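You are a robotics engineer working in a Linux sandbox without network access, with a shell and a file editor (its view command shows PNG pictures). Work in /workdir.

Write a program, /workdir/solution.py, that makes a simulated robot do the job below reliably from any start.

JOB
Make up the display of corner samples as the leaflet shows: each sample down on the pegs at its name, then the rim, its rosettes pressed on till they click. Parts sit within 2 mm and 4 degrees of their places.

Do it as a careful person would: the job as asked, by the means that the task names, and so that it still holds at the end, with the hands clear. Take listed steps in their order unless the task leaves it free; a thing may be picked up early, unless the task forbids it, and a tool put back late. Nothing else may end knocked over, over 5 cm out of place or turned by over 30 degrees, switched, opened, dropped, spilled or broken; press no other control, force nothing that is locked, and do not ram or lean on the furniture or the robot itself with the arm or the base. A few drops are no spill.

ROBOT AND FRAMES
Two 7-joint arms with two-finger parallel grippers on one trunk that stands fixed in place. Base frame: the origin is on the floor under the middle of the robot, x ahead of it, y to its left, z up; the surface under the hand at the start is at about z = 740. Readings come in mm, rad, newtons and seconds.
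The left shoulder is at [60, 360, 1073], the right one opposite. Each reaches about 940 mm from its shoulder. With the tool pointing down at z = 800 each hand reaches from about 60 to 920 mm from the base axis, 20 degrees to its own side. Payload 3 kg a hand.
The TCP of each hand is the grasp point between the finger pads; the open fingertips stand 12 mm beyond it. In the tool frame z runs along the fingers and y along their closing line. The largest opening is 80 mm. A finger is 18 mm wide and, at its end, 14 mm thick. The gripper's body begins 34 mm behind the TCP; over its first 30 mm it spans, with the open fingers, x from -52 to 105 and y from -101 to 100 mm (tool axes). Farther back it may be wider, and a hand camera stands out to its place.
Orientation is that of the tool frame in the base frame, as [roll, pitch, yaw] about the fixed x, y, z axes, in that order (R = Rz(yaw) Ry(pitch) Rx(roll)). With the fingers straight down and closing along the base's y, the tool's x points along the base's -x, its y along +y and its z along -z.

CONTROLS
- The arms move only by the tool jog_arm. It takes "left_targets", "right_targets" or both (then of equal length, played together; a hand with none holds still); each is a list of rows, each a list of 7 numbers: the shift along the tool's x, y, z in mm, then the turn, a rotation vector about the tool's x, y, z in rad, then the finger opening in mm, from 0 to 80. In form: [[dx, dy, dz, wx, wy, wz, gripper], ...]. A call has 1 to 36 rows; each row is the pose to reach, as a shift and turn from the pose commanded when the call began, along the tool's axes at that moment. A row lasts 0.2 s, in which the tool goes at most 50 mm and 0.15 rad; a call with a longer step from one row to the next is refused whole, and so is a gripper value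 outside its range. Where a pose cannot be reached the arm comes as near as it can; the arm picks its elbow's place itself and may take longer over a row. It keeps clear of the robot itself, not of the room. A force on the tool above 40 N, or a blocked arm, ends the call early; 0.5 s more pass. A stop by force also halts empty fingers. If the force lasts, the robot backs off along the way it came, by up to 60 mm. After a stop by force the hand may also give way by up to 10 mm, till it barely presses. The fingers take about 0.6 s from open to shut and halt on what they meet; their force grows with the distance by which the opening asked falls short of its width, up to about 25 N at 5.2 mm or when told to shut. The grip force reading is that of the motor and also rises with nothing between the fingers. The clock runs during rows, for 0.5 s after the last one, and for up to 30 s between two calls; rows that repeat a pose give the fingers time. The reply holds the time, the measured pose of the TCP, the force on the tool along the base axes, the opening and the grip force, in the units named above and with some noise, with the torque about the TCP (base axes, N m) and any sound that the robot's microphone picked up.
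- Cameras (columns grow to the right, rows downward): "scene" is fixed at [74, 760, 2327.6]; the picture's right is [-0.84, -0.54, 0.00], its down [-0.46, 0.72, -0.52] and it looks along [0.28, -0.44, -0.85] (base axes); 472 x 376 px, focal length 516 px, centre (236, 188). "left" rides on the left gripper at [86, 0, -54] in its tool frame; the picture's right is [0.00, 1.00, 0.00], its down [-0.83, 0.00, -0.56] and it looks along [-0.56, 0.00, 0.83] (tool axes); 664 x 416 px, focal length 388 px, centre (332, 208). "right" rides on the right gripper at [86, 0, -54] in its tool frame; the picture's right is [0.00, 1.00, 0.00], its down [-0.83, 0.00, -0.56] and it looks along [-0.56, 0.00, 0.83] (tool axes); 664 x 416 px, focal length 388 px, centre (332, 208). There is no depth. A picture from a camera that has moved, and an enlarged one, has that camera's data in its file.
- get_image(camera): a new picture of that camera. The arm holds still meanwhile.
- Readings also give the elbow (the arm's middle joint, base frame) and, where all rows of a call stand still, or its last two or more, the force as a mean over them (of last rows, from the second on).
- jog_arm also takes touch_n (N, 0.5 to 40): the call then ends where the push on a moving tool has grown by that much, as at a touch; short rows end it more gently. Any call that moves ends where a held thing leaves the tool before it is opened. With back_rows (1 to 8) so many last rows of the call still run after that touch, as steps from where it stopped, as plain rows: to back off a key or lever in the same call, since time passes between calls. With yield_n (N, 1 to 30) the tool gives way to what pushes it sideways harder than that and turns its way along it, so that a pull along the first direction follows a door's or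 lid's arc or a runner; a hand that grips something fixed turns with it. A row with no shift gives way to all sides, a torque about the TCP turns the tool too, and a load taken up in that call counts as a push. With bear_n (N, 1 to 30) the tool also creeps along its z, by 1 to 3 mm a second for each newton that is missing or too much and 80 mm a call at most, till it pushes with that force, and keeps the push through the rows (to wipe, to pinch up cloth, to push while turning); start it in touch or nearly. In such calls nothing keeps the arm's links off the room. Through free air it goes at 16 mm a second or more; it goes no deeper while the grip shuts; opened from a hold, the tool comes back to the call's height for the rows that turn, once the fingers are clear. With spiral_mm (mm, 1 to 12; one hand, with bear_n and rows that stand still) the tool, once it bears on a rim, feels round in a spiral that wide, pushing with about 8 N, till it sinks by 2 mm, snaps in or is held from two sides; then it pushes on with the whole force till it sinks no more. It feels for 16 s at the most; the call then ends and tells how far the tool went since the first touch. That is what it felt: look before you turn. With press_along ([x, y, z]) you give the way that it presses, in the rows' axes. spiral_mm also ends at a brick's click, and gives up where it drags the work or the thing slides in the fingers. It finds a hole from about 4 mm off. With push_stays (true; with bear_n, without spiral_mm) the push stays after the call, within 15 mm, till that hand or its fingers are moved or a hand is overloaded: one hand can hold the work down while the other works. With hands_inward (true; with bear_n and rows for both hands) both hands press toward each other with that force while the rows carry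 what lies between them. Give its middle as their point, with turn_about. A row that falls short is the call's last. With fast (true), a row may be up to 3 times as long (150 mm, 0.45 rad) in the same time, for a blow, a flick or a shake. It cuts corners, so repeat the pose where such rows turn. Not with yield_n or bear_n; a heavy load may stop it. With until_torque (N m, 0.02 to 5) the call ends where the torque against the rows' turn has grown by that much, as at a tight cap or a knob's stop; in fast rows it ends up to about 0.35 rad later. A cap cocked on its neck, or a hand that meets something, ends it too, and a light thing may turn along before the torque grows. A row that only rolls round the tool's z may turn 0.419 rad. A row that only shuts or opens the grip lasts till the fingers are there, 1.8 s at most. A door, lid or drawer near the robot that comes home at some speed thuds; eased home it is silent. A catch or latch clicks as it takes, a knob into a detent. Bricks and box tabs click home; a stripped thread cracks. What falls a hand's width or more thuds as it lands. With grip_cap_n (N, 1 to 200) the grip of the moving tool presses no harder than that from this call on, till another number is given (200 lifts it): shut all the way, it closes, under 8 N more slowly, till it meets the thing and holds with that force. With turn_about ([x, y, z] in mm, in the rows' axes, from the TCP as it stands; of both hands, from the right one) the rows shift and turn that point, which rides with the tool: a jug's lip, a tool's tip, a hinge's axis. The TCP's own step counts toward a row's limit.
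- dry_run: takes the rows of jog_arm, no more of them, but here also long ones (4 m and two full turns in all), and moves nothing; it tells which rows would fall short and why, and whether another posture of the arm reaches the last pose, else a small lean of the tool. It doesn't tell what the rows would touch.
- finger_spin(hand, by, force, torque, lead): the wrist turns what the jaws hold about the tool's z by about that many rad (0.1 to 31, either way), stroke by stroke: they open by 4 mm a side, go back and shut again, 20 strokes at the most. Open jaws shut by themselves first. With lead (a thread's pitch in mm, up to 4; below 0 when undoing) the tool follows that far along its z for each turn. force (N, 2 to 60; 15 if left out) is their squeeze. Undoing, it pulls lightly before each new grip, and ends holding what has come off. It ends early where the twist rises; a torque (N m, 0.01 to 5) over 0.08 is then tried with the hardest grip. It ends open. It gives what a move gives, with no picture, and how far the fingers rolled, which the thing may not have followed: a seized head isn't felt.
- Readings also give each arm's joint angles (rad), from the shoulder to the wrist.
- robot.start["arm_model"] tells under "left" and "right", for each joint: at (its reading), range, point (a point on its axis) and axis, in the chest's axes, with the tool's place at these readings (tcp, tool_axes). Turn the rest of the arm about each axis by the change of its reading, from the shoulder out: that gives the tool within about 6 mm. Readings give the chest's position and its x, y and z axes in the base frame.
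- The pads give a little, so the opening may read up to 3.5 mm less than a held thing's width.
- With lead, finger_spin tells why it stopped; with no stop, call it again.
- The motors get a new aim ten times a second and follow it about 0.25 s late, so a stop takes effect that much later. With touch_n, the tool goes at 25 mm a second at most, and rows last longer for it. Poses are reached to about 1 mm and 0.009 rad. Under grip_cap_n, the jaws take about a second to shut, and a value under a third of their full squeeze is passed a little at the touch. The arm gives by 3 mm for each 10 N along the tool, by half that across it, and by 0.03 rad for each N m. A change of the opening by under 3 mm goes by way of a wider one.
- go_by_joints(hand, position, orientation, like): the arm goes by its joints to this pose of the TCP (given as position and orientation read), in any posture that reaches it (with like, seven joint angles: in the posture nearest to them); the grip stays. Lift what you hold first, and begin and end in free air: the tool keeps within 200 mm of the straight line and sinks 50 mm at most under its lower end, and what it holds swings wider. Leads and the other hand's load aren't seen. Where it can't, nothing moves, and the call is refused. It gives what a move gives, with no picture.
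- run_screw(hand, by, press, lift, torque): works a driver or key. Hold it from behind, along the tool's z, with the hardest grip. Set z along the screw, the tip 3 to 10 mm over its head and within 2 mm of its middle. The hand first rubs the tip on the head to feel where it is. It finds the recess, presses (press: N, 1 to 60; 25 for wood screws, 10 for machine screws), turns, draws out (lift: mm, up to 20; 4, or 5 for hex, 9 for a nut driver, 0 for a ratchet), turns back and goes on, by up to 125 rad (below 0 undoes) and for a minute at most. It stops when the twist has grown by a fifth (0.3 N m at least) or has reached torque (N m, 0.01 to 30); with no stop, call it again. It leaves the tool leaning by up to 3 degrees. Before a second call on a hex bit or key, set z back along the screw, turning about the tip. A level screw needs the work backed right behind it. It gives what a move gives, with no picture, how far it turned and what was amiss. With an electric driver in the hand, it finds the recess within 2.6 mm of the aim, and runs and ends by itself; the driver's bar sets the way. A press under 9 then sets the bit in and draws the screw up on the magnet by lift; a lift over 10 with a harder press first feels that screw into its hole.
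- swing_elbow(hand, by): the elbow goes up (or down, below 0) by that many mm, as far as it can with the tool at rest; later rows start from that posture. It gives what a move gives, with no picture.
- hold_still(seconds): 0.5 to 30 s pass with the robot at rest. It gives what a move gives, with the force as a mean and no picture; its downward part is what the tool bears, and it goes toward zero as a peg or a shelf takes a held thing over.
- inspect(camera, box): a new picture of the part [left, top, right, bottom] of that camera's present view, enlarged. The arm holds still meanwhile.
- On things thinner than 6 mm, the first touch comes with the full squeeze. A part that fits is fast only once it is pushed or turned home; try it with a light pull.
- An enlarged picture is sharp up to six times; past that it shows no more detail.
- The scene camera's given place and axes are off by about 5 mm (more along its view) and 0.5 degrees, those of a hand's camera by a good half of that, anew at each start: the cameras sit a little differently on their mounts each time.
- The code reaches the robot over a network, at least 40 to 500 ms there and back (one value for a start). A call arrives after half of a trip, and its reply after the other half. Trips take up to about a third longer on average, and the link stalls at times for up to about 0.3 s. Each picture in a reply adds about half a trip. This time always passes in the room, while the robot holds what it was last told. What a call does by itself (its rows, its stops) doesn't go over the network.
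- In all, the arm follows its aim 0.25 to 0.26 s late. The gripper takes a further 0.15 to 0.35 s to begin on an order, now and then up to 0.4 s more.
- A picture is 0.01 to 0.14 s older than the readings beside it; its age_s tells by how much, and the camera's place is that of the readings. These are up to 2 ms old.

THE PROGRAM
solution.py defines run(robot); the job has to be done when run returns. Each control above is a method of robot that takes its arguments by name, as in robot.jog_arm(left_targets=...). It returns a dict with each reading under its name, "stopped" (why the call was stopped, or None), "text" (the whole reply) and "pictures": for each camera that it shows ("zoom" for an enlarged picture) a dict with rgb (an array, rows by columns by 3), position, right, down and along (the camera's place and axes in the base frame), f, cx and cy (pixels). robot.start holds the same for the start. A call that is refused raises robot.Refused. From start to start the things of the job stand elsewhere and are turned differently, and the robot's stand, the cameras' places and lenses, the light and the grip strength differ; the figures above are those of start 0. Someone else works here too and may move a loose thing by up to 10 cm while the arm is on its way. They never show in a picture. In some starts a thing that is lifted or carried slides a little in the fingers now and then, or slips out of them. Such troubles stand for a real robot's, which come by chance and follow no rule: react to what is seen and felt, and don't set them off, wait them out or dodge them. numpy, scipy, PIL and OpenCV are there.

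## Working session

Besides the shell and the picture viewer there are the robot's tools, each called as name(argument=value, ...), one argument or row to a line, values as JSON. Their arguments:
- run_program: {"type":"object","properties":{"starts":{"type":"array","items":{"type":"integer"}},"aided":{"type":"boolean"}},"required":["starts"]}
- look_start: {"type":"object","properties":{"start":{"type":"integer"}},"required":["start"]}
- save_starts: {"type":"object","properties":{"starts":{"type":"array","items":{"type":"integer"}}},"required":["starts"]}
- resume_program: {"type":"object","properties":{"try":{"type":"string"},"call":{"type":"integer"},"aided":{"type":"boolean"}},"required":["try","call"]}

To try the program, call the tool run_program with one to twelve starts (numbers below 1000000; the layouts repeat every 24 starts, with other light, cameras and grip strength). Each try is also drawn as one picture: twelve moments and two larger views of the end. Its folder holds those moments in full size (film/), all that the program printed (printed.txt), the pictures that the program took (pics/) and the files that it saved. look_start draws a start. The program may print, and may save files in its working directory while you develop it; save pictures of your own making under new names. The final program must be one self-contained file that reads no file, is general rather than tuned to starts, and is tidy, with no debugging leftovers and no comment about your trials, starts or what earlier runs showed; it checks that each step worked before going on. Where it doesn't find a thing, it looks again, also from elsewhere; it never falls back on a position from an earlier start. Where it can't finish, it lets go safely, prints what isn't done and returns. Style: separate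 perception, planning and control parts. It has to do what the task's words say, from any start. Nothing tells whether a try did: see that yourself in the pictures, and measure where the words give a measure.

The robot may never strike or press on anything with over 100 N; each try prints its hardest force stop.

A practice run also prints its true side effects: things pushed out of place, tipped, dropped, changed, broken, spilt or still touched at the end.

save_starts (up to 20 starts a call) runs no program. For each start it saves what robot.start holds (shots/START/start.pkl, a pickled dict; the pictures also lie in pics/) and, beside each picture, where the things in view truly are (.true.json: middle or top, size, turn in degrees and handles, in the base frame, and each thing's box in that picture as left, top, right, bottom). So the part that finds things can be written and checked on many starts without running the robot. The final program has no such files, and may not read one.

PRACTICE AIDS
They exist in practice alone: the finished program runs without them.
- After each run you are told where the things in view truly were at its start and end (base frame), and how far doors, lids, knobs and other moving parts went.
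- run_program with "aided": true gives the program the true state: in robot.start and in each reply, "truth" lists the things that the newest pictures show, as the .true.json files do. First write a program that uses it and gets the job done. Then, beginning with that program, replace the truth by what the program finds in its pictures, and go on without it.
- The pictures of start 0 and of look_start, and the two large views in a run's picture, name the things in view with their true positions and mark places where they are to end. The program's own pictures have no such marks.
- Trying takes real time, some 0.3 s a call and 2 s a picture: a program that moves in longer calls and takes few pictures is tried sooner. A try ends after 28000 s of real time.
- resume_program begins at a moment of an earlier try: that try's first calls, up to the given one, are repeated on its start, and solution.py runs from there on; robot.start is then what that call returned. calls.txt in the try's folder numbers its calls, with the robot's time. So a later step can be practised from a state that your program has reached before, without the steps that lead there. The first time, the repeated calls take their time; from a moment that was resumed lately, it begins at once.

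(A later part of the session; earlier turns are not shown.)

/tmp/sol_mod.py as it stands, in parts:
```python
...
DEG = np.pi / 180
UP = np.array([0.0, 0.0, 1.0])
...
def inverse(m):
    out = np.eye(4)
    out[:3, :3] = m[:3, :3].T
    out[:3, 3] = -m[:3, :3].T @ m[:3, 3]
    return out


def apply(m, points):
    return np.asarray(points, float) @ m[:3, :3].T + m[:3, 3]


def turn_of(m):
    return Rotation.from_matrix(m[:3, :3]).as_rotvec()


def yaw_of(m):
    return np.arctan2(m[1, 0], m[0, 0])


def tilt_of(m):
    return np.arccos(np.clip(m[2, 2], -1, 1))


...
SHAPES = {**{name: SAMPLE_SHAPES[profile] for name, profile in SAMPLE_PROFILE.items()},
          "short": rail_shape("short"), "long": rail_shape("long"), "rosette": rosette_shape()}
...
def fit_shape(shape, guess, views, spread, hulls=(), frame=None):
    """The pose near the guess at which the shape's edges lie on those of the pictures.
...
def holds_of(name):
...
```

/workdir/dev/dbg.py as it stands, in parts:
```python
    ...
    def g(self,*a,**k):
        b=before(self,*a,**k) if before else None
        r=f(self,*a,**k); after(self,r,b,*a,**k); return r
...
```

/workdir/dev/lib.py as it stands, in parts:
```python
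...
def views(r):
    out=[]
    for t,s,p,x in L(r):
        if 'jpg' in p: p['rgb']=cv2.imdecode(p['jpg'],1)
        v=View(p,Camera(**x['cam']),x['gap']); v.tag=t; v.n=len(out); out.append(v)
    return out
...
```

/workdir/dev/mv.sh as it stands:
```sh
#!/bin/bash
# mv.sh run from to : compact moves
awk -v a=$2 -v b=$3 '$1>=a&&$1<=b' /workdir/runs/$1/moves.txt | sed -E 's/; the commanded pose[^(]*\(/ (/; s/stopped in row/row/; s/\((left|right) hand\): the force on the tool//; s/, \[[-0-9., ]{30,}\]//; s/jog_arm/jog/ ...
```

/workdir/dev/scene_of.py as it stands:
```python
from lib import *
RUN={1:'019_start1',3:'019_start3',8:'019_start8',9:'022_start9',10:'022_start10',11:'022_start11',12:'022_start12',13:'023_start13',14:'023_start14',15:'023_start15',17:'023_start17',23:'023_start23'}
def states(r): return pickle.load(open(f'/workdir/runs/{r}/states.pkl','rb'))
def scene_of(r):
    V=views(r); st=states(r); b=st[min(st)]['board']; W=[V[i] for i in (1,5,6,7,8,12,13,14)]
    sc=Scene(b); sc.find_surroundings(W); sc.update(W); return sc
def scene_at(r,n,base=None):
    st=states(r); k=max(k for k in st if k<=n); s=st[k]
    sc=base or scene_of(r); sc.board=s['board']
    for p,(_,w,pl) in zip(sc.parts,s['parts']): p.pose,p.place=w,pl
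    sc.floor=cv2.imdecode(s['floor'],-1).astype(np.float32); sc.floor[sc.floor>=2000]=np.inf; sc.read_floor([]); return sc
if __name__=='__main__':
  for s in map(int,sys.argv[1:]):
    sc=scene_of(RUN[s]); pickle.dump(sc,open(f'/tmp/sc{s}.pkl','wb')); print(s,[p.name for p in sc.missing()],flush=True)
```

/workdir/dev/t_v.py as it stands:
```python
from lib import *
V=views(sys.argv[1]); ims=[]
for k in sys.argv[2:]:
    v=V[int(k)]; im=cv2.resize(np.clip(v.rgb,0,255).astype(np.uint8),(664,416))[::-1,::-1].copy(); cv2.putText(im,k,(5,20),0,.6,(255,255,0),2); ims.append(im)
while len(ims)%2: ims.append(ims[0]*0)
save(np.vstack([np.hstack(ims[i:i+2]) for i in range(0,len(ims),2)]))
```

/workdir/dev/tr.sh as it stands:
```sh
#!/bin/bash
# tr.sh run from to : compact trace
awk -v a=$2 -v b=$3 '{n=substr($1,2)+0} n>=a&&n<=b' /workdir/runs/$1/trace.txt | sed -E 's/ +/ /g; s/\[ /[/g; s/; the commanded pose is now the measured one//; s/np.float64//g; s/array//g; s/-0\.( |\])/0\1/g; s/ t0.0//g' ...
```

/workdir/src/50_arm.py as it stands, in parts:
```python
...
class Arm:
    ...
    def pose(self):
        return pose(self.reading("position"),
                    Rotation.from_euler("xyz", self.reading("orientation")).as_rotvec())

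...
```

run_program(
  starts=[24,40,44,42],
)

```text
start 24: the program ran to its end; ended at 1174 s after 669 calls; force stops 0; side effects: pressed on wallx- with the arm or base; picture: runs/038_start24/film.png
truly, at the start (base frame, mm): gold corner sample middle [566.0, 212.0, 761.0], turned 137.0 degrees; black corner sample middle [679.0, -346.0, 760.0], turned 135.0 degrees; red corner sample middle [702.0, 216.0, 761.0], turned 137.0 degrees; white corner sample middle [770.0, -346.0, 761.0], turned 135.0 degrees; green corner sample middle [542.0, -346.0, 760.0], turned 135.0 degrees; brown corner sample middle [657.0, 215.0, 761.0], turned 137.0 degrees; blue corner sample middle [633.0, -346.0, 761.0], turned 135.0 degrees; silver corner sample middle [520.0, 210.0, 761.0], turned 137.0 degrees; orange corner sample middle [588.0, -346.0, 760.0], turned 135.0 degrees; purple corner sample middle [747.0, 218.0, 761.0], turned 137.0 degrees; beige corner sample middle [724.0, -346.0, 760.0], turned 135.0 degrees; pink corner sample middle [611.0, 213.0, 761.0], turned 137.0 degrees; short rim rail middle [654.0, 310.0, 758.0], turned 2.0 degrees; long rim rail middle [680.0, -441.0, 758.0], turned 0.0 degrees; short rim rail middle [653.0, 358.0, 758.0], turned 2.0 degrees; long rim rail middle [680.0, -489.0, 758.0], turned 0.0 degrees
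truly, at the end (base frame, mm): gold corner sample middle [715.0, 18.0, 764.0], turned -134.0 degrees; black corner sample middle [715.0, -28.0, 763.0], turned -134.0 degrees; red corner sample middle [716.0, -73.0, 764.0], turned -134.0 degrees; white corner sample middle [716.0, -118.0, 764.0], turned -134.0 degrees; green corner sample middle [717.0, -164.0, 763.0], turned -134.0 degrees; brown corner sample middle [718.0, -209.0, 764.0], turned -134.0 degrees; blue corner sample middle [584.0, 16.0, 764.0], turned -135.0 degrees; silver corner sample middle [585.0, -29.0, 764.0], turned -134.0 degrees; orange corner sample middle [585.0, -75.0, 763.0], turned -134.0 degrees; purple corner sample middle [585.0, -120.0, 764.0], turned -134.0 degrees; beige corner sample middle [585.0, -166.0, 763.0], turned -134.0 degrees; pink corner sample middle [587.0, -211.0, 764.0], turned -134.0 degrees; short rim rail middle [648.0, 99.0, 761.0], turned 1.0 degrees; long rim rail middle [792.0, -70.0, 761.0], turned 91.0 degrees; short rim rail middle [653.0, -243.0, 761.0], turned -179.0 degrees; long rim rail middle [509.0, -74.0, 761.0], turned 91.0 degrees
Setback: there is no way to take a rosette.
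Setback: there is no way to take a rosette.
Setback: there is no way to take a rosette.
Setback: there is no way to take a rosette.
Setback: there is no way to take a rosette.
Setback: the right arm was stopped: stopped in row 6 (right hand): the arm was blocked; the commanded pose is now the measured one.
Setback: the right arm was stopped: stopped in row 2 (right hand): the arm was blocked (forearm on something outside); the commanded pose is now the measured one.
Setback: the right arm was stopped: stopped in row 5 (right hand): the arm was blocked (forearm on something outside); the commanded pose is now the measured one.
Setback: the right arm was stopped: stopped in row 2 (right hand): the arm was blocked; the commanded pose is now the measured one.
Setback: the right arm was stopped: stopped in row 2 (right hand): the arm was blocked (forearm on something outside); the commanded pose is now the measured one.
Setback: the right arm was stopped: stopped in row 4 (right hand): the arm was blocked (forearm on something outside); the commanded pose is now the measured one.
Stopped: a rosette could not be seated.
Setback: the right arm was stopped: stopped in row 2 (right hand): the arm was blocked (forearm on something outside); the commanded pose is now the measured one.
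Setback: the right arm was stopped: stopped in row 3 (right hand): the arm was blocked (forearm on something outside); the commanded pose is now the measured one.
Setback: the right arm was stopped: stopped in row 2 (right hand): the arm was blocked (forearm on something outside); the commanded pose is now the measured one.
Not done: a rosette.

start 40: the program ran to its end; ended at 1634 s after 777 calls; force stops 1, the hardest at 40 N; side effects: none; picture: runs/038_start40/film.png
truly, at the start (base frame, mm): gold corner sample middle [573.0, 164.0, 761.0], turned 135.0 degrees; black corner sample middle [679.0, -396.0, 760.0], turned 135.0 degrees; red corner sample middle [709.0, 164.0, 761.0], turned 135.0 degrees; white corner sample middle [770.0, -396.0, 761.0], turned 135.0 degrees; green corner sample middle [542.0, -396.0, 760.0], turned 135.0 degrees; brown corner sample middle [664.0, 164.0, 761.0], turned 135.0 degrees; blue corner sample middle [633.0, -396.0, 761.0], turned 135.0 degrees; silver corner sample middle [527.0, 164.0, 761.0], turned 135.0 degrees; orange corner sample middle [588.0, -396.0, 760.0], turned 135.0 degrees; purple corner sample middle [755.0, 164.0, 761.0], turned 135.0 degrees; beige corner sample middle [724.0, -396.0, 760.0], turned 135.0 degrees; pink corner sample middle [618.0, 164.0, 761.0], turned 135.0 degrees; short rim rail middle [665.0, 259.0, 758.0], turned 0.0 degrees; long rim rail middle [680.0, -491.0, 758.0], turned 0.0 degrees; short rim rail middle [637.0, 397.0, 747.0], turned -163.0 degrees; long rim rail middle [704.0, -603.0, 752.0], turned -12.0 degrees
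truly, at the end (base frame, mm): gold corner sample middle [706.0, -28.0, 764.0], turned -134.0 degrees; black corner sample middle [707.0, -73.0, 763.0], turned -134.0 degrees; red corner sample middle [708.0, -119.0, 764.0], turned -134.0 degrees; white corner sample middle [708.0, -164.0, 764.0], turned -134.0 degrees; green corner sample middle [710.0, -210.0, 763.0], turned -134.0 degrees; brown corner sample middle [710.0, -255.0, 764.0], turned -134.0 degrees; blue corner sample middle [575.0, -30.0, 764.0], turned -134.0 degrees; silver corner sample middle [576.0, -76.0, 764.0], turned -134.0 degrees; orange corner sample middle [577.0, -121.0, 763.0], turned -134.0 degrees; purple corner sample middle [578.0, -166.0, 764.0], turned -134.0 degrees; beige corner sample middle [579.0, -212.0, 763.0], turned -134.0 degrees; pink corner sample middle [580.0, -257.0, 764.0], turned -134.0 degrees; short rim rail middle [645.0, -289.0, 761.0], turned -179.0 degrees; long rim rail middle [501.0, -120.0, 761.0], turned 91.0 degrees; short rim rail middle [639.0, 53.0, 761.0], turned -179.0 degrees; long rim rail middle [783.0, -115.0, 761.0], turned 91.0 degrees
Setback: the green sample slipped out of the fingers.
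Setback: the black sample is not where it was.
Setback: the white sample slipped out of the fingers.
Setback: the white sample is not where it was.
Setback: a rosette slipped out of the fingers.
The display is made up.

start 44: the program ran to its end; ended at 577 s after 304 calls; force stops 0; side effects: none; picture: runs/038_start44/film.png
truly, at the start (base frame, mm): gold corner sample middle [573.0, 264.0, 761.0], turned 135.0 degrees; black corner sample middle [684.0, -306.0, 760.0], turned 133.0 degrees; red corner sample middle [709.0, 264.0, 761.0], turned 135.0 degrees; white corner sample middle [775.0, -309.0, 761.0], turned 133.0 degrees; green corner sample middle [547.0, -302.0, 760.0], turned 133.0 degrees; brown corner sample middle [664.0, 264.0, 761.0], turned 135.0 degrees; blue corner sample middle [638.0, -305.0, 761.0], turned 133.0 degrees; silver corner sample middle [527.0, 264.0, 761.0], turned 135.0 degrees; orange corner sample middle [593.0, -303.0, 760.0], turned 133.0 degrees; purple corner sample middle [755.0, 264.0, 761.0], turned 135.0 degrees; beige corner sample middle [729.0, -307.0, 760.0], turned 133.0 degrees; pink corner sample middle [618.0, 264.0, 761.0], turned 135.0 degrees; short rim rail middle [665.0, 359.0, 758.0], turned 0.0 degrees; long rim rail middle [682.0, -401.0, 758.0], turned -2.0 degrees; short rim rail middle [661.0, 460.0, 752.0], turned 171.0 degrees; long rim rail middle [681.0, -449.0, 758.0], turned -2.0 degrees
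truly, at the end (base frame, mm): gold corner sample middle [721.0, 74.0, 764.0], turned -135.0 degrees; black corner sample middle [721.0, 29.0, 763.0], turned -135.0 degrees; red corner sample middle [734.0, 254.0, 761.0], turned 169.0 degrees; white corner sample middle [775.0, -309.0, 761.0], turned 133.0 degrees; green corner sample middle [543.0, -298.0, 760.0], turned 133.0 degrees; brown corner sample middle [703.0, 229.0, 761.0], turned -171.0 degrees; blue corner sample middle [410.0, 46.0, 750.0], turned 90.0 degrees; silver corner sample middle [405.0, 179.0, 750.0], turned 135.0 degrees; orange corner sample middle [406.0, -104.0, 749.0], turned 136.0 degrees; purple corner sample middle [769.0, 268.0, 761.0], turned 152.0 degrees; beige corner sample middle [729.0, -307.0, 760.0], turned 133.0 degrees; pink corner sample middle [688.0, 204.0, 761.0], turned -168.0 degrees; short rim rail middle [321.0, 77.0, 747.0], turned -90.0 degrees; long rim rail middle [682.0, -401.0, 758.0], turned -2.0 degrees; short rim rail middle [661.0, 460.0, 752.0], turned 171.0 degrees; long rim rail middle [681.0, -449.0, 758.0], turned -2.0 degrees
Setback: the gold sample does not go onto its place.
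Setback: the green sample slipped out of the fingers.
Setback: the pink sample is not where it was.
Setback: the plum sample is not where it was.
Setback: the red sample is not where it was.
Setback: the hand met something beside the plum sample.
Setback: the red sample is not where it was.
Setback: the hand met something beside the plum sample.
Setback: the red sample is not where it was.
Setback: the hand met something beside the plum sample.
Setback: the red sample is not where it was.
Setback: the red sample is not where it was.
Stopped: the red sample could not be seated.
Not done: the red sample, the white sample, the green sample, the walnut sample, the blue sample, the silver sample, the orange sample, the plum sample, the pine sample, the pink sample, a short rail, a short rail, a long rail, a long rail, a rosette, a rosette, a rosette, a rosette.

start 42: the program ran to its end; ended at 1250 s after 635 calls; force stops 0; side effects: none; picture: runs/038_start42/film.png
truly, at the start (base frame, mm): gold corner sample middle [577.0, 170.0, 761.0], turned 140.0 degrees; black corner sample middle [679.0, -396.0, 760.0], turned 135.0 degrees; red corner sample middle [713.0, 182.0, 761.0], turned 140.0 degrees; white corner sample middle [770.0, -396.0, 761.0], turned 135.0 degrees; green corner sample middle [542.0, -396.0, 760.0], turned 135.0 degrees; brown corner sample middle [668.0, 178.0, 761.0], turned 140.0 degrees; blue corner sample middle [633.0, -396.0, 761.0], turned 135.0 degrees; silver corner sample middle [532.0, 166.0, 761.0], turned 140.0 degrees; orange corner sample middle [588.0, -396.0, 760.0], turned 135.0 degrees; purple corner sample middle [758.0, 187.0, 761.0], turned 140.0 degrees; beige corner sample middle [724.0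, -396.0, 760.0], turned 135.0 degrees; pink corner sample middle [622.0, 174.0, 761.0], turned 140.0 degrees; short rim rail middle [660.0, 273.0, 758.0], turned 5.0 degrees; long rim rail middle [680.0, -491.0, 758.0], turned 0.0 degrees; short rim rail middle [565.0, 364.0, 747.0], turned 19.0 degrees; long rim rail middle [810.0, -550.0, 758.0], turned -2.0 degrees
truly, at the end (base frame, mm): gold corner sample middle [719.0, -33.0, 764.0], turned -135.0 degrees; black corner sample middle [719.0, -79.0, 763.0], turned -135.0 degrees; red corner sample middle [719.0, -124.0, 764.0], turned -135.0 degrees; white corner sample middle [719.0, -169.0, 764.0], turned -135.0 degrees; green corner sample middle [719.0, -215.0, 763.0], turned -135.0 degrees; brown corner sample middle [719.0, -260.0, 764.0], turned -135.0 degrees; blue corner sample middle [588.0, -33.0, 764.0], turned -135.0 degrees; silver corner sample middle [588.0, -79.0, 764.0], turned -135.0 degrees; orange corner sample middle [588.0, -124.0, 763.0], turned -135.0 degrees; purple corner sample middle [588.0, -169.0, 764.0], turned -135.0 degrees; beige corner sample middle [588.0, -215.0, 763.0], turned -135.0 degrees; pink corner sample middle [588.0, -261.0, 764.0], turned -135.0 degrees; short rim rail middle [654.0, 49.0, 761.0], turned 0.0 degrees; long rim rail middle [513.0, -122.0, 761.0], turned 90.0 degrees; short rim rail middle [654.0, -293.0, 761.0], turned 180.0 degrees; long rim rail middle [795.0, -122.0, 761.0], turned 90.0 degrees
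The display is made up.
```

```bash
cd /workdir; dev/tr.sh 038_start44 50 310 190 | sed -E 's/spot.*lean/lean/' | grep -v -E "refit (short|long|rosette)|took|board" | cut -c1-190 | head -120
```

```text
[59] refit silver True [0. -0.1 0. ] r[0. 0 -0.1] q0.79 pics [15]
[59] MOVE silver left [587.2 264.1 750.7] y135.1 lean 0 open 34 off [0 0.] c0.0 spare73 -> None [464.4 179.1 739.7] y135.0 t 112.5
[65] inhand True d [-0.9 -0.1 0.4] r [-0.02, 0.5, -0.28] [0.75, 0.66] pic 16
[72] refit gold True [0 -0.1 0 ] r[0 0. -0.1] q0.82 pics [17]
[72] MOVE gold left [632.7 264.1 750.7] y135.0 lean 0 open 34 off [0 0.] c0.0 spare82 -> 0 [720.2 132.7 754.2] y-135.0 t 132.1
[78] inhand True d [-2.5 -0.4 0.7] r [0.01, -0.01, 0.33] [0.53, 0.48] pic 18
[82] lowered 9.6 F [0.3 1.2 -0.4] xy [0 0.2] al (3, 0.52)
[85] inhand True d [-1.5 -1. 0. ] r [0.0, -1.55, -0.2] [0.7, 0.73] pic 19
[91] lowered 9.8 F [0.3 -0.4 1.7] xy [0. -0.5] al (5, 0.74)
[94] inhand True d [-0.4 -0.3 1.5] r [-0.01, 0.89, 0.03] [0.68, 0.67] pic 20
[101] !! 180.8 stopped in row 4 (left hand): it sank and bears again, or is held from two sides {'the left tool went since the first touch': [-1.2, 0.8, 0.1]}
[101] feel_in [-1. 0.8 0.1] it sank and bears again, or is held from two sides; the comm
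[101] lowered 8.8 F [-1.3 -0.6 0.6] xy [-2.3 0.9] al (5, 1.53)
[104] inhand True d [1.7 1.2 -2.2] r [-0.02, -1.23, -0.38] [0.74, 0.69] pic 21
[108] !! 194.6 stopped in row 4 (left hand): it sank and bears again, or is held from two sides {'the left tool went since the first touch': [-0.7, 2.1, 0.0]}
[108] feel_in [-0.6 1.9 -0.2] it sank and bears again, or is held from two sides; the comm
[108] lowered 6.9 F [-0.2 0.6 1.2] xy [-1.1 2.1] al (2, 0.35)
[109] RECOVER the gold sample does not go onto its place
[112] inhand True d [0.5 0.3 -5.8] r [0.06, 5.33, 0.08] [0.86, 0.88] pic 22
[119] refit gold True [0 -0.8 0 ] r[0. 0. 0.3] q0.85 pics [23]
[119] MOVE gold left [453.5 70.9 739.7] y-179.7 lean 0 open 34 off [0. 0.] c0.0 spare60 -> 0 [721.8 132.5 754.2] y-135.2 t 213.2
[125] inhand True d [-0.7 0.2 0.5] r [0.06, -0.54, 0.14] [0.86, 0.74] pic 24
[127] lowered -0.5 F [-1.2 0.2 2.6] xy [0.4 0.2] al (1, 0.54)
[130] sits gold True (('[0.3 0.1 0 ] r[0 0 -0.2]', 0.84), 0.84, [25])
[134] refit green True [0. -0.3 0 ] r[0. 0 0] q0.84 pics [26]
[134] MOVE green right [607.6 -304. 750.7] y133.4 lean 0 open 34 off [0. 0] c0.0 spare75 -> None [453.5 -177.3 739.7] y90.0 t 241.0
[138] !! 248.7 stopped in row 7 (right hand): the held thing left the tool {}
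[138] RECOVER the green sample slipped out of the fingers
[143] refit blue True [-0.2 -0.2 0. ] r[0. 0. -0.1] q0.74 pics [27, 28]
[143] refit orange True [0.5 0 0 ] r[0 0 0.1] q0.75 pics [28, 27]
[143] find_missing (([566.6, -302.8, 806.3]),) ['green'] -> [('green', '[603. -299.7 750.7] y133.3')] pic 29
[146] refit orange True [-0.8 0.4 0 ] r[0 0. 0.1] q0.81 pics [29]
[146] MOVE orange right [652.7 -304.7 750.7] y133.6 lean 0 open 24 off [0. 0.] c5.6 spare82 -> None [465.1 -104.3 739.7] y135.0 t 268.2
[153] inhand True d [-0.4 -0.1 0.9] r [-0.0, 0.27, 0.03] [0.93, 0.81] pic 30
[160] refit blue True [0.3 0.2 0 ] r[0. 0. 0.1] q0.77 pics [31]
[160] MOVE blue right [698.7 -306.2 750.7] y133.4 lean 0 open 34 off [0 0.] c0.0 spare95 -> None [453.5 2.7 739.7] y90.0 t 291.6
[166] inhand True d [-0.2 -0.3 0.4] r [-0.01, 0.06, -0.12] [0.88, 0.88] pic 32
[173] refit black True [0.4 0 0. ] r[0. 0. -0.2] q0.85 pics [33]
[173] MOVE black right [744.3 -307.8 750.7] y133.2 lean 0 open 34 off [0. 0.] c0.0 spare100 -> 0 [721. 89. 754.2] y-135.0 t 313.6
[180] inhand True d [0.3 0. -0.2] r [0.02, 0.46, -0.5] [0.87, 0.61] pic 34
[186] lowered -0.3 F [0.5 -0.7 -0.2] xy [-0.5 0.2] al (5, 0.72)
[189] sits black True (('[-0.2 0.3 0 ] r[0 0 -0.2]', 0.83), 0.83, [35])
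[197] refit pink False q0.12 pics [37, 38]
[197] RECOVER the pink sample is not where it was
[201] refit red False q0.25 pics [39, 40]
[201] refit walnut False q0.20 pics [40, 39]
[201] refit pink False q0.16 pics [39, 40]
[201] find_missing (([638.7, 264. , 759.7]),) [] -> [] pic 41
[207] refit plum False q0.26 pics [42, 43]
[207] RECOVER the plum sample is not where it was
[211] refit red False q0.78 pics [45, 44]
[211] refit walnut True [0. 0 0] r[0. 0. 0] q0.78 pics [45, 44]
[211] refit plum False q0.28 pics [44, 45]
[211] refit pink True [0 0.3 0 ] r[0. 0 0.1] q0.76 pics [45, 44]
[211] find_missing (([775.2, 264.1, 759.7]),) [] -> [] pic 46
[217] refit red False q0.54 pics [47, 48]
[217] RECOVER the red sample is not where it was
[221] refit walnut True [-2.4 -3.4 -7. ] r[0 0 0.2] q0.55 pics [50, 49]
[221] refit pink True [-0.1 -0.5 0 ] r[0 0. 0] q0.80 pics [49]
[221] find_missing (([712.6, 55. , 777.2]),) [] -> [] pic 51
[223] refit plum True [0.2 -0.3 0 ] r[0 0 0] q0.91 pics [51]
[223] MOVE plum left [826.9 284.7 750.7] y151.3 lean 0 open 34 off [0. 0] c0.0 spare62 -> None [375.1 90.9 739.7] y135.0 t 424.0
[226] RECOVER the hand met something beside the plum sample
[231] refit red False q0.72 pics [53, 52]
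[231] refit walnut True [0 0. 0] r[0. 0. 0] q0.72 pics [53, 52]
[231] refit plum True [-0.2 0.2 0. ] r[0 0 0.2] q0.80 pics [53, 52]
[231] refit pink True [0. 0.4 0. ] r[0. 0 0] q0.72 pics [53, 52]
[231] find_missing (([788.9, 273.6, 759.7]),) [] -> [] pic 54
[237] refit red False q0.66 pics [55, 56]
[237] RECOVER the red sample is not where it was
[241] refit walnut True [-0.1 -0.3 0. ] r[0 0 -0.3] q0.82 pics [57, 58]
[241] refit pink True [0 0.2 0 ] r[0 0. 0] q0.82 pics [58]
[241] find_missing (([717.7, 48.8, 770.2]),) [] -> [] pic 59
[243] refit plum True [0.1 0. 0 ] r[0. 0. 0] q0.78 pics [59]
[243] MOVE plum left [826.7 285. 750.7] y151.4 lean 0 open 34 off [0. 0.] c0.6 spare96 -> None [453.6 287.8 739.7] y90.0 t 462.0
[245] RECOVER the hand met something beside the plum sample
[250] refit red False q0.73 pics [61, 60]
[250] refit walnut True [0 0. 0.] r[0 0 0.] q0.73 pics [61, 60]
[250] refit plum True [-0.1 0.1 0. ] r[0 0 0.] q0.80 pics [61, 60]
[250] refit pink True [0 -0.1 0. ] r[0. 0 0] q0.73 pics [61, 60]
[250] find_missing (([788.8, 273.8, 759.7]),) [] -> [] pic 62
[256] refit red False q0.63 pics [63, 64]
[256] RECOVER the red sample is not where it was
[260] refit walnut True [0.1 -0.1 0. ] r[0 0 -0.4] q0.85 pics [66, 65]
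[260] refit pink True [0. 0.2 0 ] r[0 0. 0] q0.83 pics [66]
[260] find_missing (([720.6, 49.6, 763.2]),) [] -> [] pic 67
[267] MOVE short left [665.3 359.3 750.7] y0.0 lean 0 open 38 off [0. 0.] c0.0 spare98 -> None [320.5 75.9 739.7] y-90.0 t 504.3
[273] inhand True d [0. -0.1 -0.5] r [-0.0, 0.01, 0.02] [0.97, 0.97] pic 70
[280] refit plum True [0.1 -0.2 0 ] r[0. 0. 0.1] q0.80 pics [71]
[280] MOVE plum left [826.7 284.9 750.7] y151.5 lean 0 open 34 off [0. 0.] c0.6 spare96 -> None [453.6 287.8 739.7] y90.0 t 529.6
[282] RECOVER the hand met something beside the plum sample
[287] refit red False q0.73 pics [73, 72]
[287] refit walnut True [0. 0. 0.] r[0 0 0.] q0.73 pics [73, 72]
[287] refit plum True [0.1 0. 0. ] r[0 0. 0.1] q0.84 pics [73, 72]
[287] refit pink True [0.1 -0.4 0. ] r[0. 0 0.1] q0.73 pics [73, 72]
[287] find_missing (([788.8, 273.6, 759.7]),) [] -> [] pic 74
[293] refit red False q0.63 pics [75, 76]
[293] RECOVER the red sample is not where it was
[297] refit red False q0.83 pics [78]
[297] refit walnut True [1.6 0.3 0. ] r[0 0. 0.1] q0.83 pics [78]
[297] refit pink True [-0.3 0.3 0 ] r[0 0. -0.1] q0.83 pics [78]
[297] find_missing (([720.6, 49.7, 763.2]),) [] -> [] pic 79
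[303] refit red False q0.69 pics [80, 81]
[303] RECOVER the end
[304] END real 474 in calls 294 cpu 124
```

View /workdir/runs/038_start44/film.png

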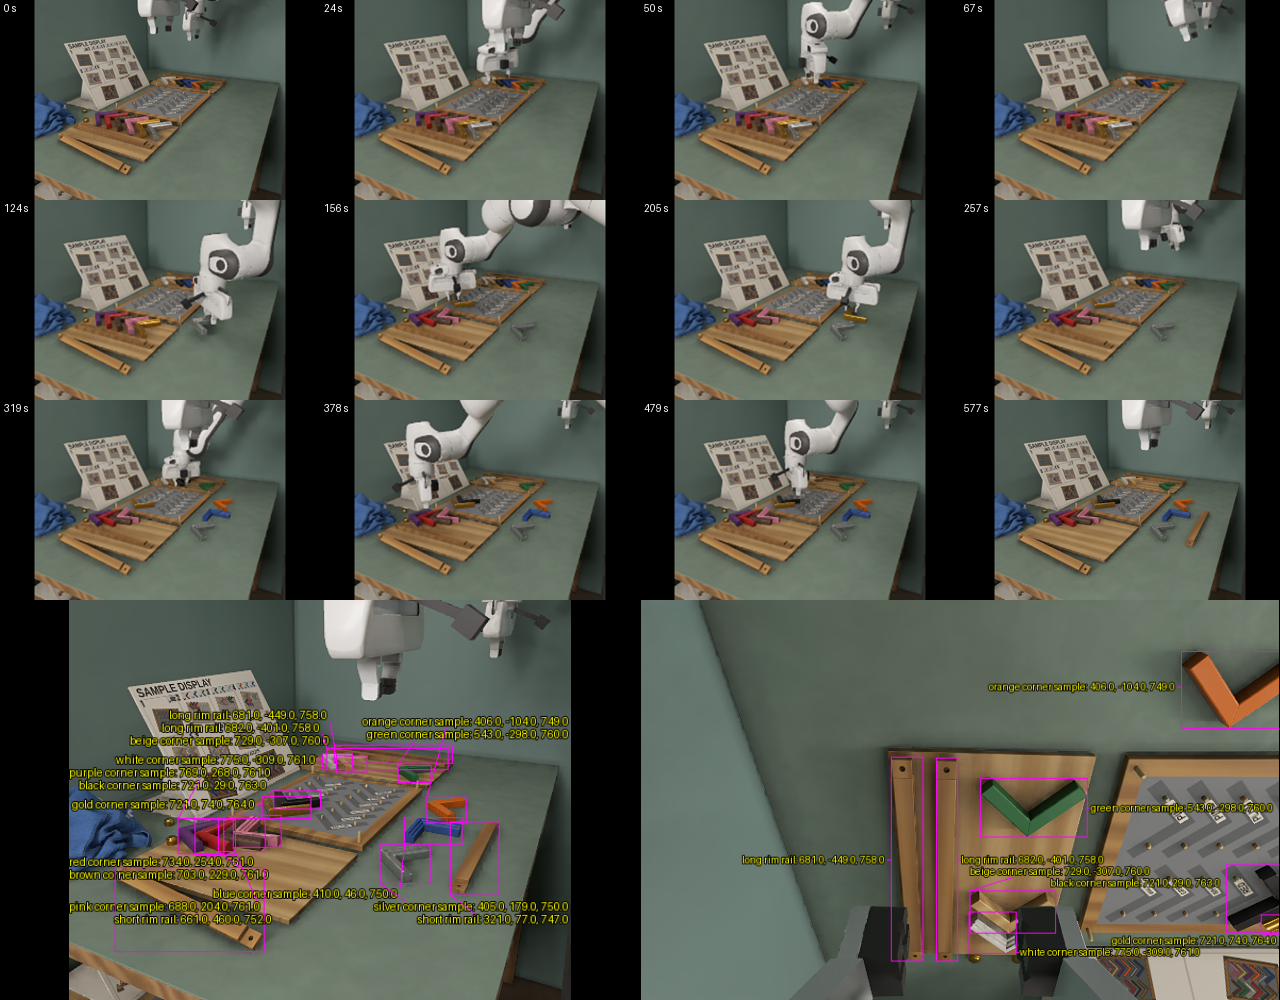

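```bash
cd /workdir; dev/mv.sh 038_start44 70 80; cd dev; ./py t_v.py 038_start44 17 18 19 22 44 45; cat > /tmp/w.py <<'E'
from scene_of import *
r='038_start44'; st=states(r)
for k,s in st.items():
  if k>=189: print(k,[(n,None if p is None else (apply(p,(42.5,42.5,0)).round().astype(int).tolist(),round(yaw_of(p)/DEG),round(tilt_of(p)/DEG))) for n,p,pl in s['parts'] if n in('red','walnut','pink','plum')])
E
./py /tmp/w.py
```

```text
70 131.1 gj ('left' [576.8 220.7 807.6] [-0.2 -1.5 -0.3] 31.1) 
71 132.1 jog ('left' [577.2 221.2 808.3] [-0.1 0.6 0.4] 34.4) 
73 134.0 jog ('left' [575.8 220.6 789.9] [0.7 -1.1 -0.2] 34.4) 
74 136.2 jog ('left' [576.8 220.8 766.3] [-0.3 0.7 0.8] 34.4) 
75 137.8 jog ('left' [576.9 220.8 766.3] [-0.3 0.2 0.9] 17.2) 
76 139.8 jog ('left' [577.2 220.5 814.4] [0.1 -0.1 -0.1] 16.6) 
77 143.0 gj ('left' [763.4 76.5 812.4] [-1.0 0.1 1.5] 16.7) 
79 145.2 jog ('left' [764.8 75.5 779.5] [0.5 1.1 -0.8] 16.9) 
80 146.4 jog ('left' [765.4 76.1 780.4] [-1.9 0.2 -0.4] 16.9) 
189 [('red', ([709, 264, 751], 135, 0)), ('walnut', ([664, 264, 751], 135, 0)), ('plum', ([755, 264, 751], 135, 0)), ('pink', ([618, 264, 751], 135, 0))]
197 [('red', ([709, 264, 751], 135, 0)), ('walnut', ([664, 264, 751], 135, 0)), ('plum', ([755, 264, 751], 135, 0)), ('pink', ([618, 264, 751], 135, 0))]
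207 [('red', ([703, 229, 751], -171, 0)), ('walnut', ([713, 35, 768], -135, 0)), ('plum', ([755, 264, 751], 135, 0)), ('pink', ([688, 204, 751], -168, 0))]
217 [('red', ([703, 230, 751], -171, 0)), ('walnut', ([720, 32, 768], -135, 0)), ('plum', ([769, 268, 751], 151, 0)), ('pink', ([688, 205, 751], -168, 0))]
226 [('red', ([703, 230, 751], -171, 0)), ('walnut', ([718, 28, 761], -135, 0)), ('plum', ([769, 268, 751], 151, 0)), ('pink', ([688, 204, 751], -168, 0))]
237 [('red', ([703, 230, 751], -171, 0)), ('walnut', ([721, 29, 754], -135, 0)), ('plum', ([769, 268, 751], 151, 0)), ('pink', ([688, 205, 751], -168, 0))]
245 [('red', ([703, 230, 751], -171, 0)), ('walnut', ([721, 29, 754], -135, 0)), ('plum', ([769, 268, 751], 151, 0)), ('pink', ([688, 205, 751], -168, 0))]
256 [('red', ([703, 230, 751], -171, 0)), ('walnut', ([721, 29, 754], -135, 0)), ('plum', ([769, 268, 751], 151, 0)), ('pink', ([688, 205, 751], -168, 0))]
282 [('red', ([703, 230, 751], -171, 0)), ('walnut', ([721, 29, 754], -135, 0)), ('plum', ([769, 268, 751], 151, 0)), ('pink', ([688, 205, 751], -168, 0))]
293 [('red', ([703, 229, 751], -171, 0)), ('walnut', ([721, 29, 754], -135, 0)), ('plum', ([769, 268, 751], 152, 0)), ('pink', ([688, 205, 751], -168, 0))]
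303 [('red', ([704, 225, 751], -172, 0)), ('walnut', ([720, 28, 754], -135, 0)), ('plum', ([769, 268, 751], 152, 0)), ('pink', ([687, 205, 751], -168, 0))]
```

View /workdir/view/m.png

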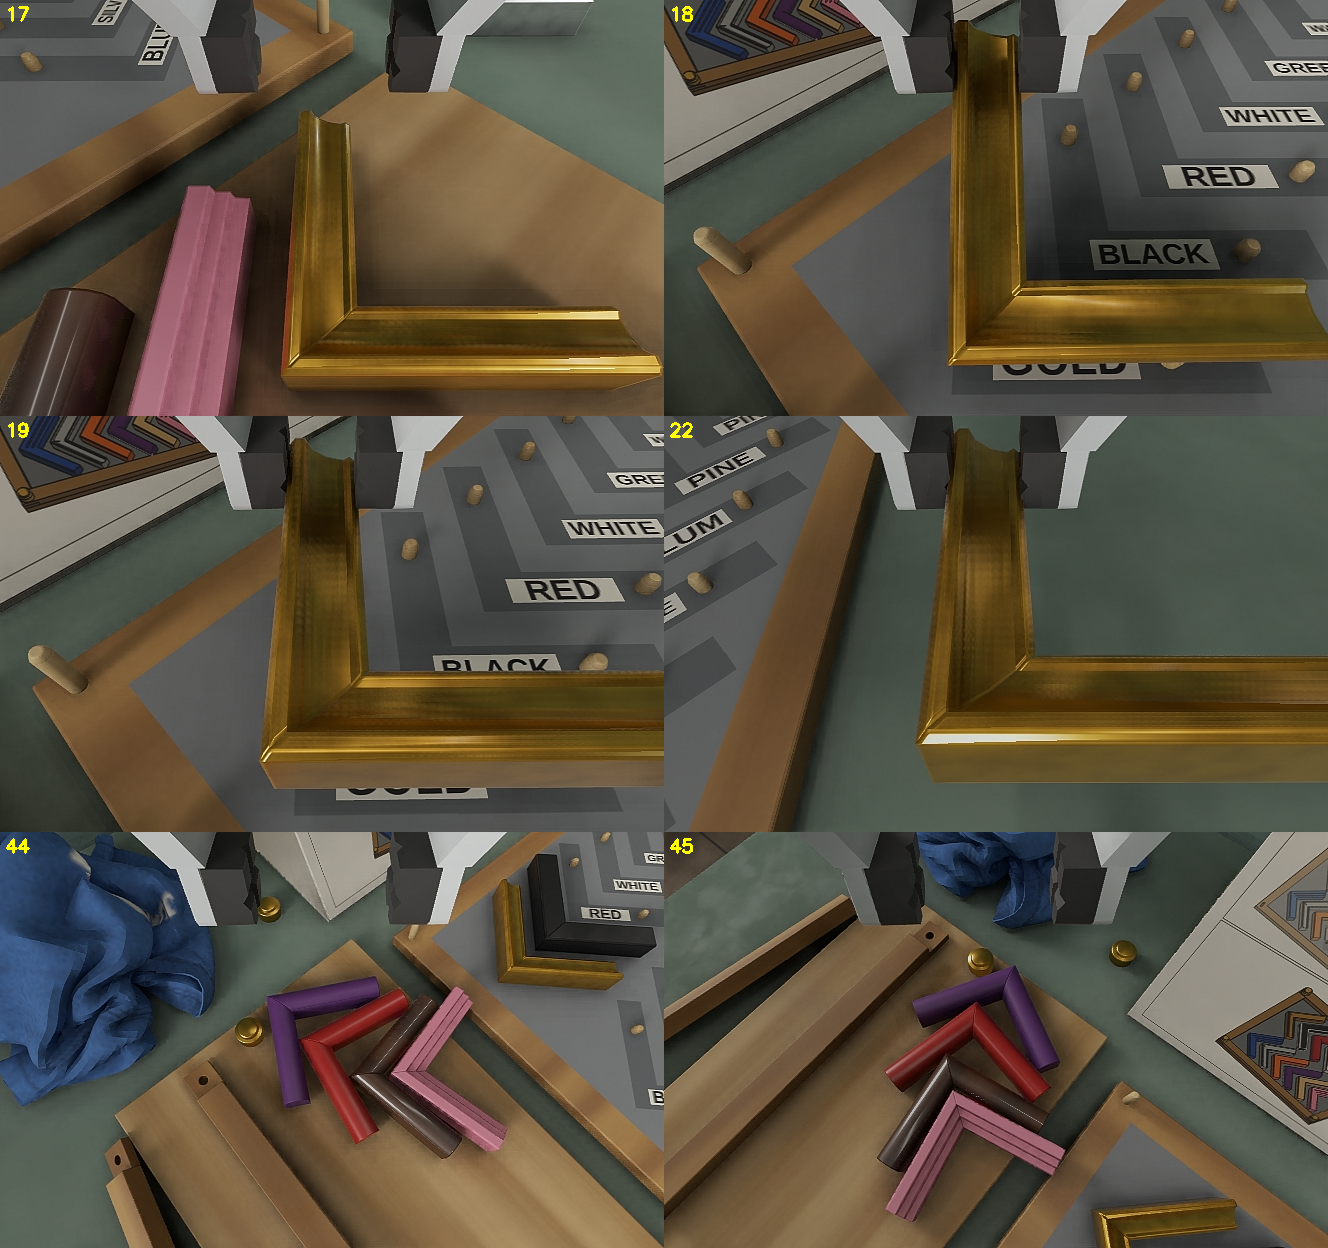

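```bash
cd /workdir/dev; cat > /tmp/w.py <<'E'
from scene_of import *
V=views('038_start44'); sh=SHAPES['gold']
hold=[h for h in holds_of('gold') if h.exact and abs(h.spot[1,3]-70)<1 and tilt_of(h.tool)>3.14][0]
for k in (18,19,20,21,22):
  v=V[k]; g=v.tool@inverse(hold.tool); fr=g@hold.spot@pose(10*UP); out=[]
  for a in (-20,0,20,40,60):
    s=fr@pose(turn=(0,-a*DEG,0))@inverse(fr)@g
    f=fit_shape(sh,s,[v],[8,1,7,.05,.22,.03],frame=fr)
    d=inverse(fr)@f.pose@inverse(g)@fr
    out.append((round(f.quality,2),d[:3,3].round(1).tolist(),(turn_of(d)/DEG).round(1).tolist()))
  print(k,*sorted(out,reverse=True)[:2])
E
./py /tmp/w.py; cd ../runs; for f in 0{19,2?,3?}_start*/moves.txt; do awk -v f=${f%/*} '/held thing left/{print f, pp; print f, p; print f,$0} {pp=p;p=$0}' $f; done | sed -E 's/; the commanded[^(]*\(/ (/; s/, \[[-0-9., ]{30,}\]//; s/\((left|right) hand\): the held thing left the tool//; s/jog_arm|None|,//g' | awk 'NR%3!=1' | cut -c1-110 | paste - - | sed -E 's/\[[-0-9. ]*\] ([0-9.]+\))/\1/g' | cut -c1-200
```

```text
18 (np.float64(0.84), [-0.8, -0.1, -8.0], [1.9, -23.5, 0.4]) (np.float64(0.71), [-4.5, -0.4, -0.1], [0.9, -34.1, 0.1])
19 (np.float64(0.73), [1.4, -0.4, -2.5], [-0.1, -10.5, -0.1]) (np.float64(0.67), [1.5, -0.6, 3.0], [-0.2, -13.9, -0.6])
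20 (np.float64(0.75), [1.5, -0.0, -2.5], [2.1, -10.5, 0.3]) (np.float64(0.72), [1.5, 0.0, -1.9], [0.8, -7.2, -0.1])
21 (np.float64(0.83), [-2.1, -0.1, -6.0], [1.0, 3.9, 0.0]) (np.float64(0.65), [3.8, -0.1, 1.5], [0.9, -9.3, 0.1])
22 (np.float64(0.88), [-2.2, -0.1, -6.0], [0.8, 3.7, -0.0]) (np.float64(0.64), [4.2, -0.0, -0.9], [1.2, -5.5, 0.2])
026_start1 131 233.2   ('right' [683.6 -302.5 766.4] 17.5) 	026_start1 132 235.6  stopped in row 7  ('right' [682.9 -301.9 814.7] 0.2) 
030_start11 657 1467.9   ('left' [913.7 174.8 937.5] 19.6) 	030_start11 659 1470.7  stopped in row 7  ('left' [862.0 158.1 938.3] 0.1) thud
032_start12 283 572.4   ('right' [448.2 -326.2 769.2] 19.7) 	032_start12 284 575.9  stopped in row 14  ('right' [438.0 -339.2 768.5] 0.0) 
032_start12 313 633.4   ('right' [449.4 -332.1 767.4] 19.5) 	032_start12 314 639.3  stopped in row 26  ('right' [439.4 -340.1 768.8] 0.1) 
033_start27 75 160.4   ('left' [577.6 170.0 767.7] 17.1) 	033_start27 76 162.9  stopped in row 7  ('left' [576.2 169.9 814.7] 0.0) 
038_start40 92 200.4   ('right' [547.8 -352.4 767.4] 17.2) 	038_start40 93 202.6  stopped in row 7  ('right' [547.2 -351.3 813.9] 0.0) 
038_start40 222 487.7   ('right' [773.9 -438.4 815.6] 17.3) 	038_start40 223 490.3 go_by_joints stopped  ('right' [758.5 -157.1 813.9] 0.0) 
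038_start40 691 1466.9   ('right' [434.2 -497.0 811.8] 19.8) 	038_start40 692 1470.6 go_by_joints stopped  ('right' [495.9 -355.8 820.7] 0.2) 
038_start44 137 246.5   ('right' [552.7 -259.1 766.3] 17.6) 	038_start44 138 248.7  stopped in row 7  ('right' [551.2 -259.0 812.9] 0.3) awk: fatal: cannot open file `019_start*/moves.txt' for reading: No such file or directory
```

```bash
cd /workdir; dev/tr.sh 038_start24 580 700 200 | sed -E 's/spot.*lean/lean/' | grep -v -E "took|board" | cut -c1-200 | head -50; awk '$1>=640 && $1<=658' runs/038_start24/moves.txt | sed -E 's/; the commanded pose[^(]*\(/ (/; s/,//g' | cut -c1-220
```

```text
[581] inhand True d [0.7 0.2 0. ] r [0.0, 0.0, 0.0] [0.84, 0.86] pic 121
[589] refit rosette True [0.5 0.1 0. ] r[0 0 0] q0.72 pics [122, 123]
[593] refit rosette True [0 0 0.] r[0. 0. 0.] q0.76 pics [124, 122, 123]
[593] MOVE rosette right [442.4 -450. 739.3] y135.2 lean 0 open 37 off [0. 0] c0.0 spare49 -> 3 [512.1 -244.6 767.8] y0.9 t 1036.1
[600] inhand True d [0 0.2 0. ] r [-0.0, -0.0, 0.0] [0.85, 0.86] pic 126
[603] !! 1053.2 stopped in row 6 (right hand): the force on the tool changed by as much as was asked; the commanded pose now lies on the row's line, as far along as the tool got {'heard': 'snap'}
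[603] lowered -0.3 F [-0.6 -1.1 -1.6] xy [-0.3 0. ] al (2, 0.46)
[604] snap True [0.1 0. -0.4] F [-5.9 -2.2 15.5]
[608] sits rosette True (('[-1.1 0.5 0 ] r[0 0 0]', 0.85), 0.85, [127])
[612] refit rosette True [0.3 0. -0.5] r[-4.2 -3. -14.8] q0.78 pics [128, 129]
[612] RECOVER there is no way to take a rosette
[616] refit rosette True [-0.6 0 0.4] r[4.2 3.2 14.8] q0.77 pics [130, 131]
[616] find_missing (([872.7, -370.1, 750.6]),) [] -> [] pic 132
[620] refit rosette True [0.3 0.1 0.4] r[1.8 -1.8 0.1] q0.77 pics [132, 133]
[620] RECOVER there is no way to take a rosette
[624] refit rosette True [-0.2 0. -0.6] r[-0.9 1.3 0 ] q0.74 pics [134, 135]
[624] find_missing (([872.4, -370.1, 751.4]),) [] -> [] pic 136
[628] refit rosette True [0.4 0.1 -0.2] r[-4.9 -2.9 -14.8] q0.77 pics [136, 137]
[628] RECOVER there is no way to take a rosette
[632] refit rosette True [-0.6 0.2 0.5] r[4.5 3.3 14.8] q0.76 pics [139, 138]
[632] find_missing (([872.7, -370. , 750.7]),) [] -> [] pic 140
[636] refit rosette True [0.1 -0.3 0 ] r[0 0. 0.] q0.71 pics [140, 141]
[636] RECOVER there is no way to take a rosette
[640] refit rosette True [0.1 0. -0.3] r[-0.9 -0.5 -14.8] q0.76 pics [143, 142]
[640] find_missing (([872.2, -370.1, 751.2]),) [] -> [] pic 144
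[644] refit rosette True [0.1 0 0.1] r[-2.9 -3.6 0. ] q0.78 pics [144, 145]
[649] refit rosette True [0.1 -0.2 -0.1] r[5.8 0.8 14.4] q0.75 pics [146, 144, 145]
[649] MOVE rosette right [868.2 -370. 746.7] y10.3 t46.2 lean 7 open 38 off [1.4 0.4] c23.2 spare3 -> None [439.9 -359.8 739.3] y180.0 t 1125.1
[657] !! 1142.4 stopped in row 6 (right hand): the arm was blocked {'the right forearm leant on something, up to 28 N': ''}
[657] RECOVER the right arm was stopped: stopped in row 6 (right hand): the arm was blocked
[659] !! 1148.9 stopped in row 2 (right hand): the arm was blocked (forearm on something outside) {'the right forearm leant on something, up to 36 N': ''}
[659] RECOVER the right arm was stopped: stopped in row 2 (right hand): the arm was blocked (forearm on something outside)
[660] !! 1151.2 stopped in row 5 (right hand): the arm was blocked (forearm on something outside) {'the right forearm leant on something, up to 11 N': ''}
[660] RECOVER the right arm was stopped: stopped in row 5 (right hand): the arm was blocked (forearm on something outside)
[661] !! 1153.0 stopped in row 2 (right hand): the arm was blocked {'the right forearm leant on something, up to 18 N': ''}
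[661] RECOVER the right arm was stopped: stopped in row 2 (right hand): the arm was blocked
[662] !! 1155.4 stopped in row 2 (right hand): the arm was blocked (forearm on something outside) {'the right forearm leant on something, up to 48 N': ''}
[662] RECOVER the right arm was stopped: stopped in row 2 (right hand): the arm was blocked (forearm on something outside)
[663] !! 1157.4 stopped in row 4 (right hand): the arm was blocked (forearm on something outside) {'the right forearm leant on something, up to 15 N': ''}
[663] RECOVER the end
[664] !! 1160.2 stopped in row 2 (right hand): the arm was blocked (forearm on something outside) {'the right forearm leant on something, up to 94 N': ''}
[664] RECOVER the end
[665] !! 1162.0 stopped in row 3 (right hand): the arm was blocked (forearm on something outside) {'the right forearm leant on something, up to 37 N': ''}
[665] RECOVER the end
[666] !! 1165.0 stopped in row 2 (right hand): the arm was blocked (forearm on something outside) {'the right forearm leant on something, up to 77 N': ''}
[667] !! 1168.0 stopped in row 7 (right hand): the arm was blocked {'the right forearm leant on something, up to 60 N': ''}
[669] END real 982 in calls 781 cpu 136
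641 1108.2 go_by_joints None ('right' [837.4 -411.8 851.9] [-0.12 0.923 0.028 1.267 0.265 0.822 -1.148] [0.4 0.8 0.0] 33.4) 
643 1112.0 go_by_joints None ('right' [837.1 -328.2 903.8] [0.042 0.951 -0.002 1.031 -0.002 1.161 0.916] [0.0 0.2 -0.4] 33.4) 
645 1119.5 go_by_joints None ('right' [767.7 -352.5 869.4] [-0.016 0.674 0.038 1.651 -0.122 0.712 -2.902] [0.1 -0.5 -0.4] 33.4) 
646 1121.6 go_by_joints None ('right' [876.0 -370.2 868.9] [-0.028 1.121 0.054 0.845 -0.115 1.072 -2.962] [-0.2 -0.3 0.1] 33.4) 
647 1123.8 jog_arm None ('right' [876.1 -370.2 806.4] [-0.028 1.236 0.056 0.796 -0.124 1.005 -2.955] [0.0 -0.3 -0.3] 33.4) 
648 1125.1 jog_arm None ('right' [876.1 -370.2 806.5] [-0.028 1.236 0.056 0.796 -0.124 1.005 -2.955] [-0.6 -1.0 0.1] 38.2) 
650 1127.7 jog_arm None ('right' [877.3 -369.8 785.2] [-0.028 1.316 0.059 0.7 -0.12 1.026 -2.962] [0.3 -0.3 0.4] 38.2) 
651 1128.8 jog_arm None ('right' [876.4 -370.1 787.6] [-0.028 1.288 0.058 0.749 -0.127 1.0 -2.965] [-0.7 0.4 -0.7] 38.2) 
652 1131.0 jog_arm None ('right' [875.7 -370.7 763.7] [-0.028 1.353 0.059 0.691 -0.129 0.993 -2.965] [-1.0 0.3 -0.3] 38.2) 
653 1132.4 jog_arm None ('right' [875.7 -370.7 763.6] [-0.028 1.353 0.059 0.691 -0.129 0.993 -2.965] [-0.9 0.3 -0.6] 19.7) 
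654 1134.5 jog_arm None ('right' [875.5 -371.1 814.6] [-0.035 1.215 0.066 0.813 -0.134 1.011 -2.962] [-0.5 0.5 -0.1] 19.7) 
655 1137.1 jog_arm None ('right' [875.4 -370.1 869.1] [-0.01 1.112 0.019 0.859 -0.079 1.063 -2.983] [-0.6 -0.2 -0.1] 19.7) 
656 1139.2 go_by_joints None ('right' [766.1 -353.9 869.5] [-0.01 0.67 0.031 1.656 -0.112 0.71 -2.918] [-0.4 0.2 -0.2] 19.7) 
657 1142.4 jog_arm stopped in row 6 (right hand): the arm was blocked ('right' [704.7 -352.3 869.4] [-1.031 1.002 1.173 1.937 -1.354 0.888 -2.243] [-0.3 -0.4 0.2] 19.7) 
658 1146.1 go_by_joints None ('right' [595.7 -342.1 869.5] [-0.023 0.253 0.033 2.435 -0.26 0.209 -2.787] [0.8 1.0 0.1] 19.7) 
```

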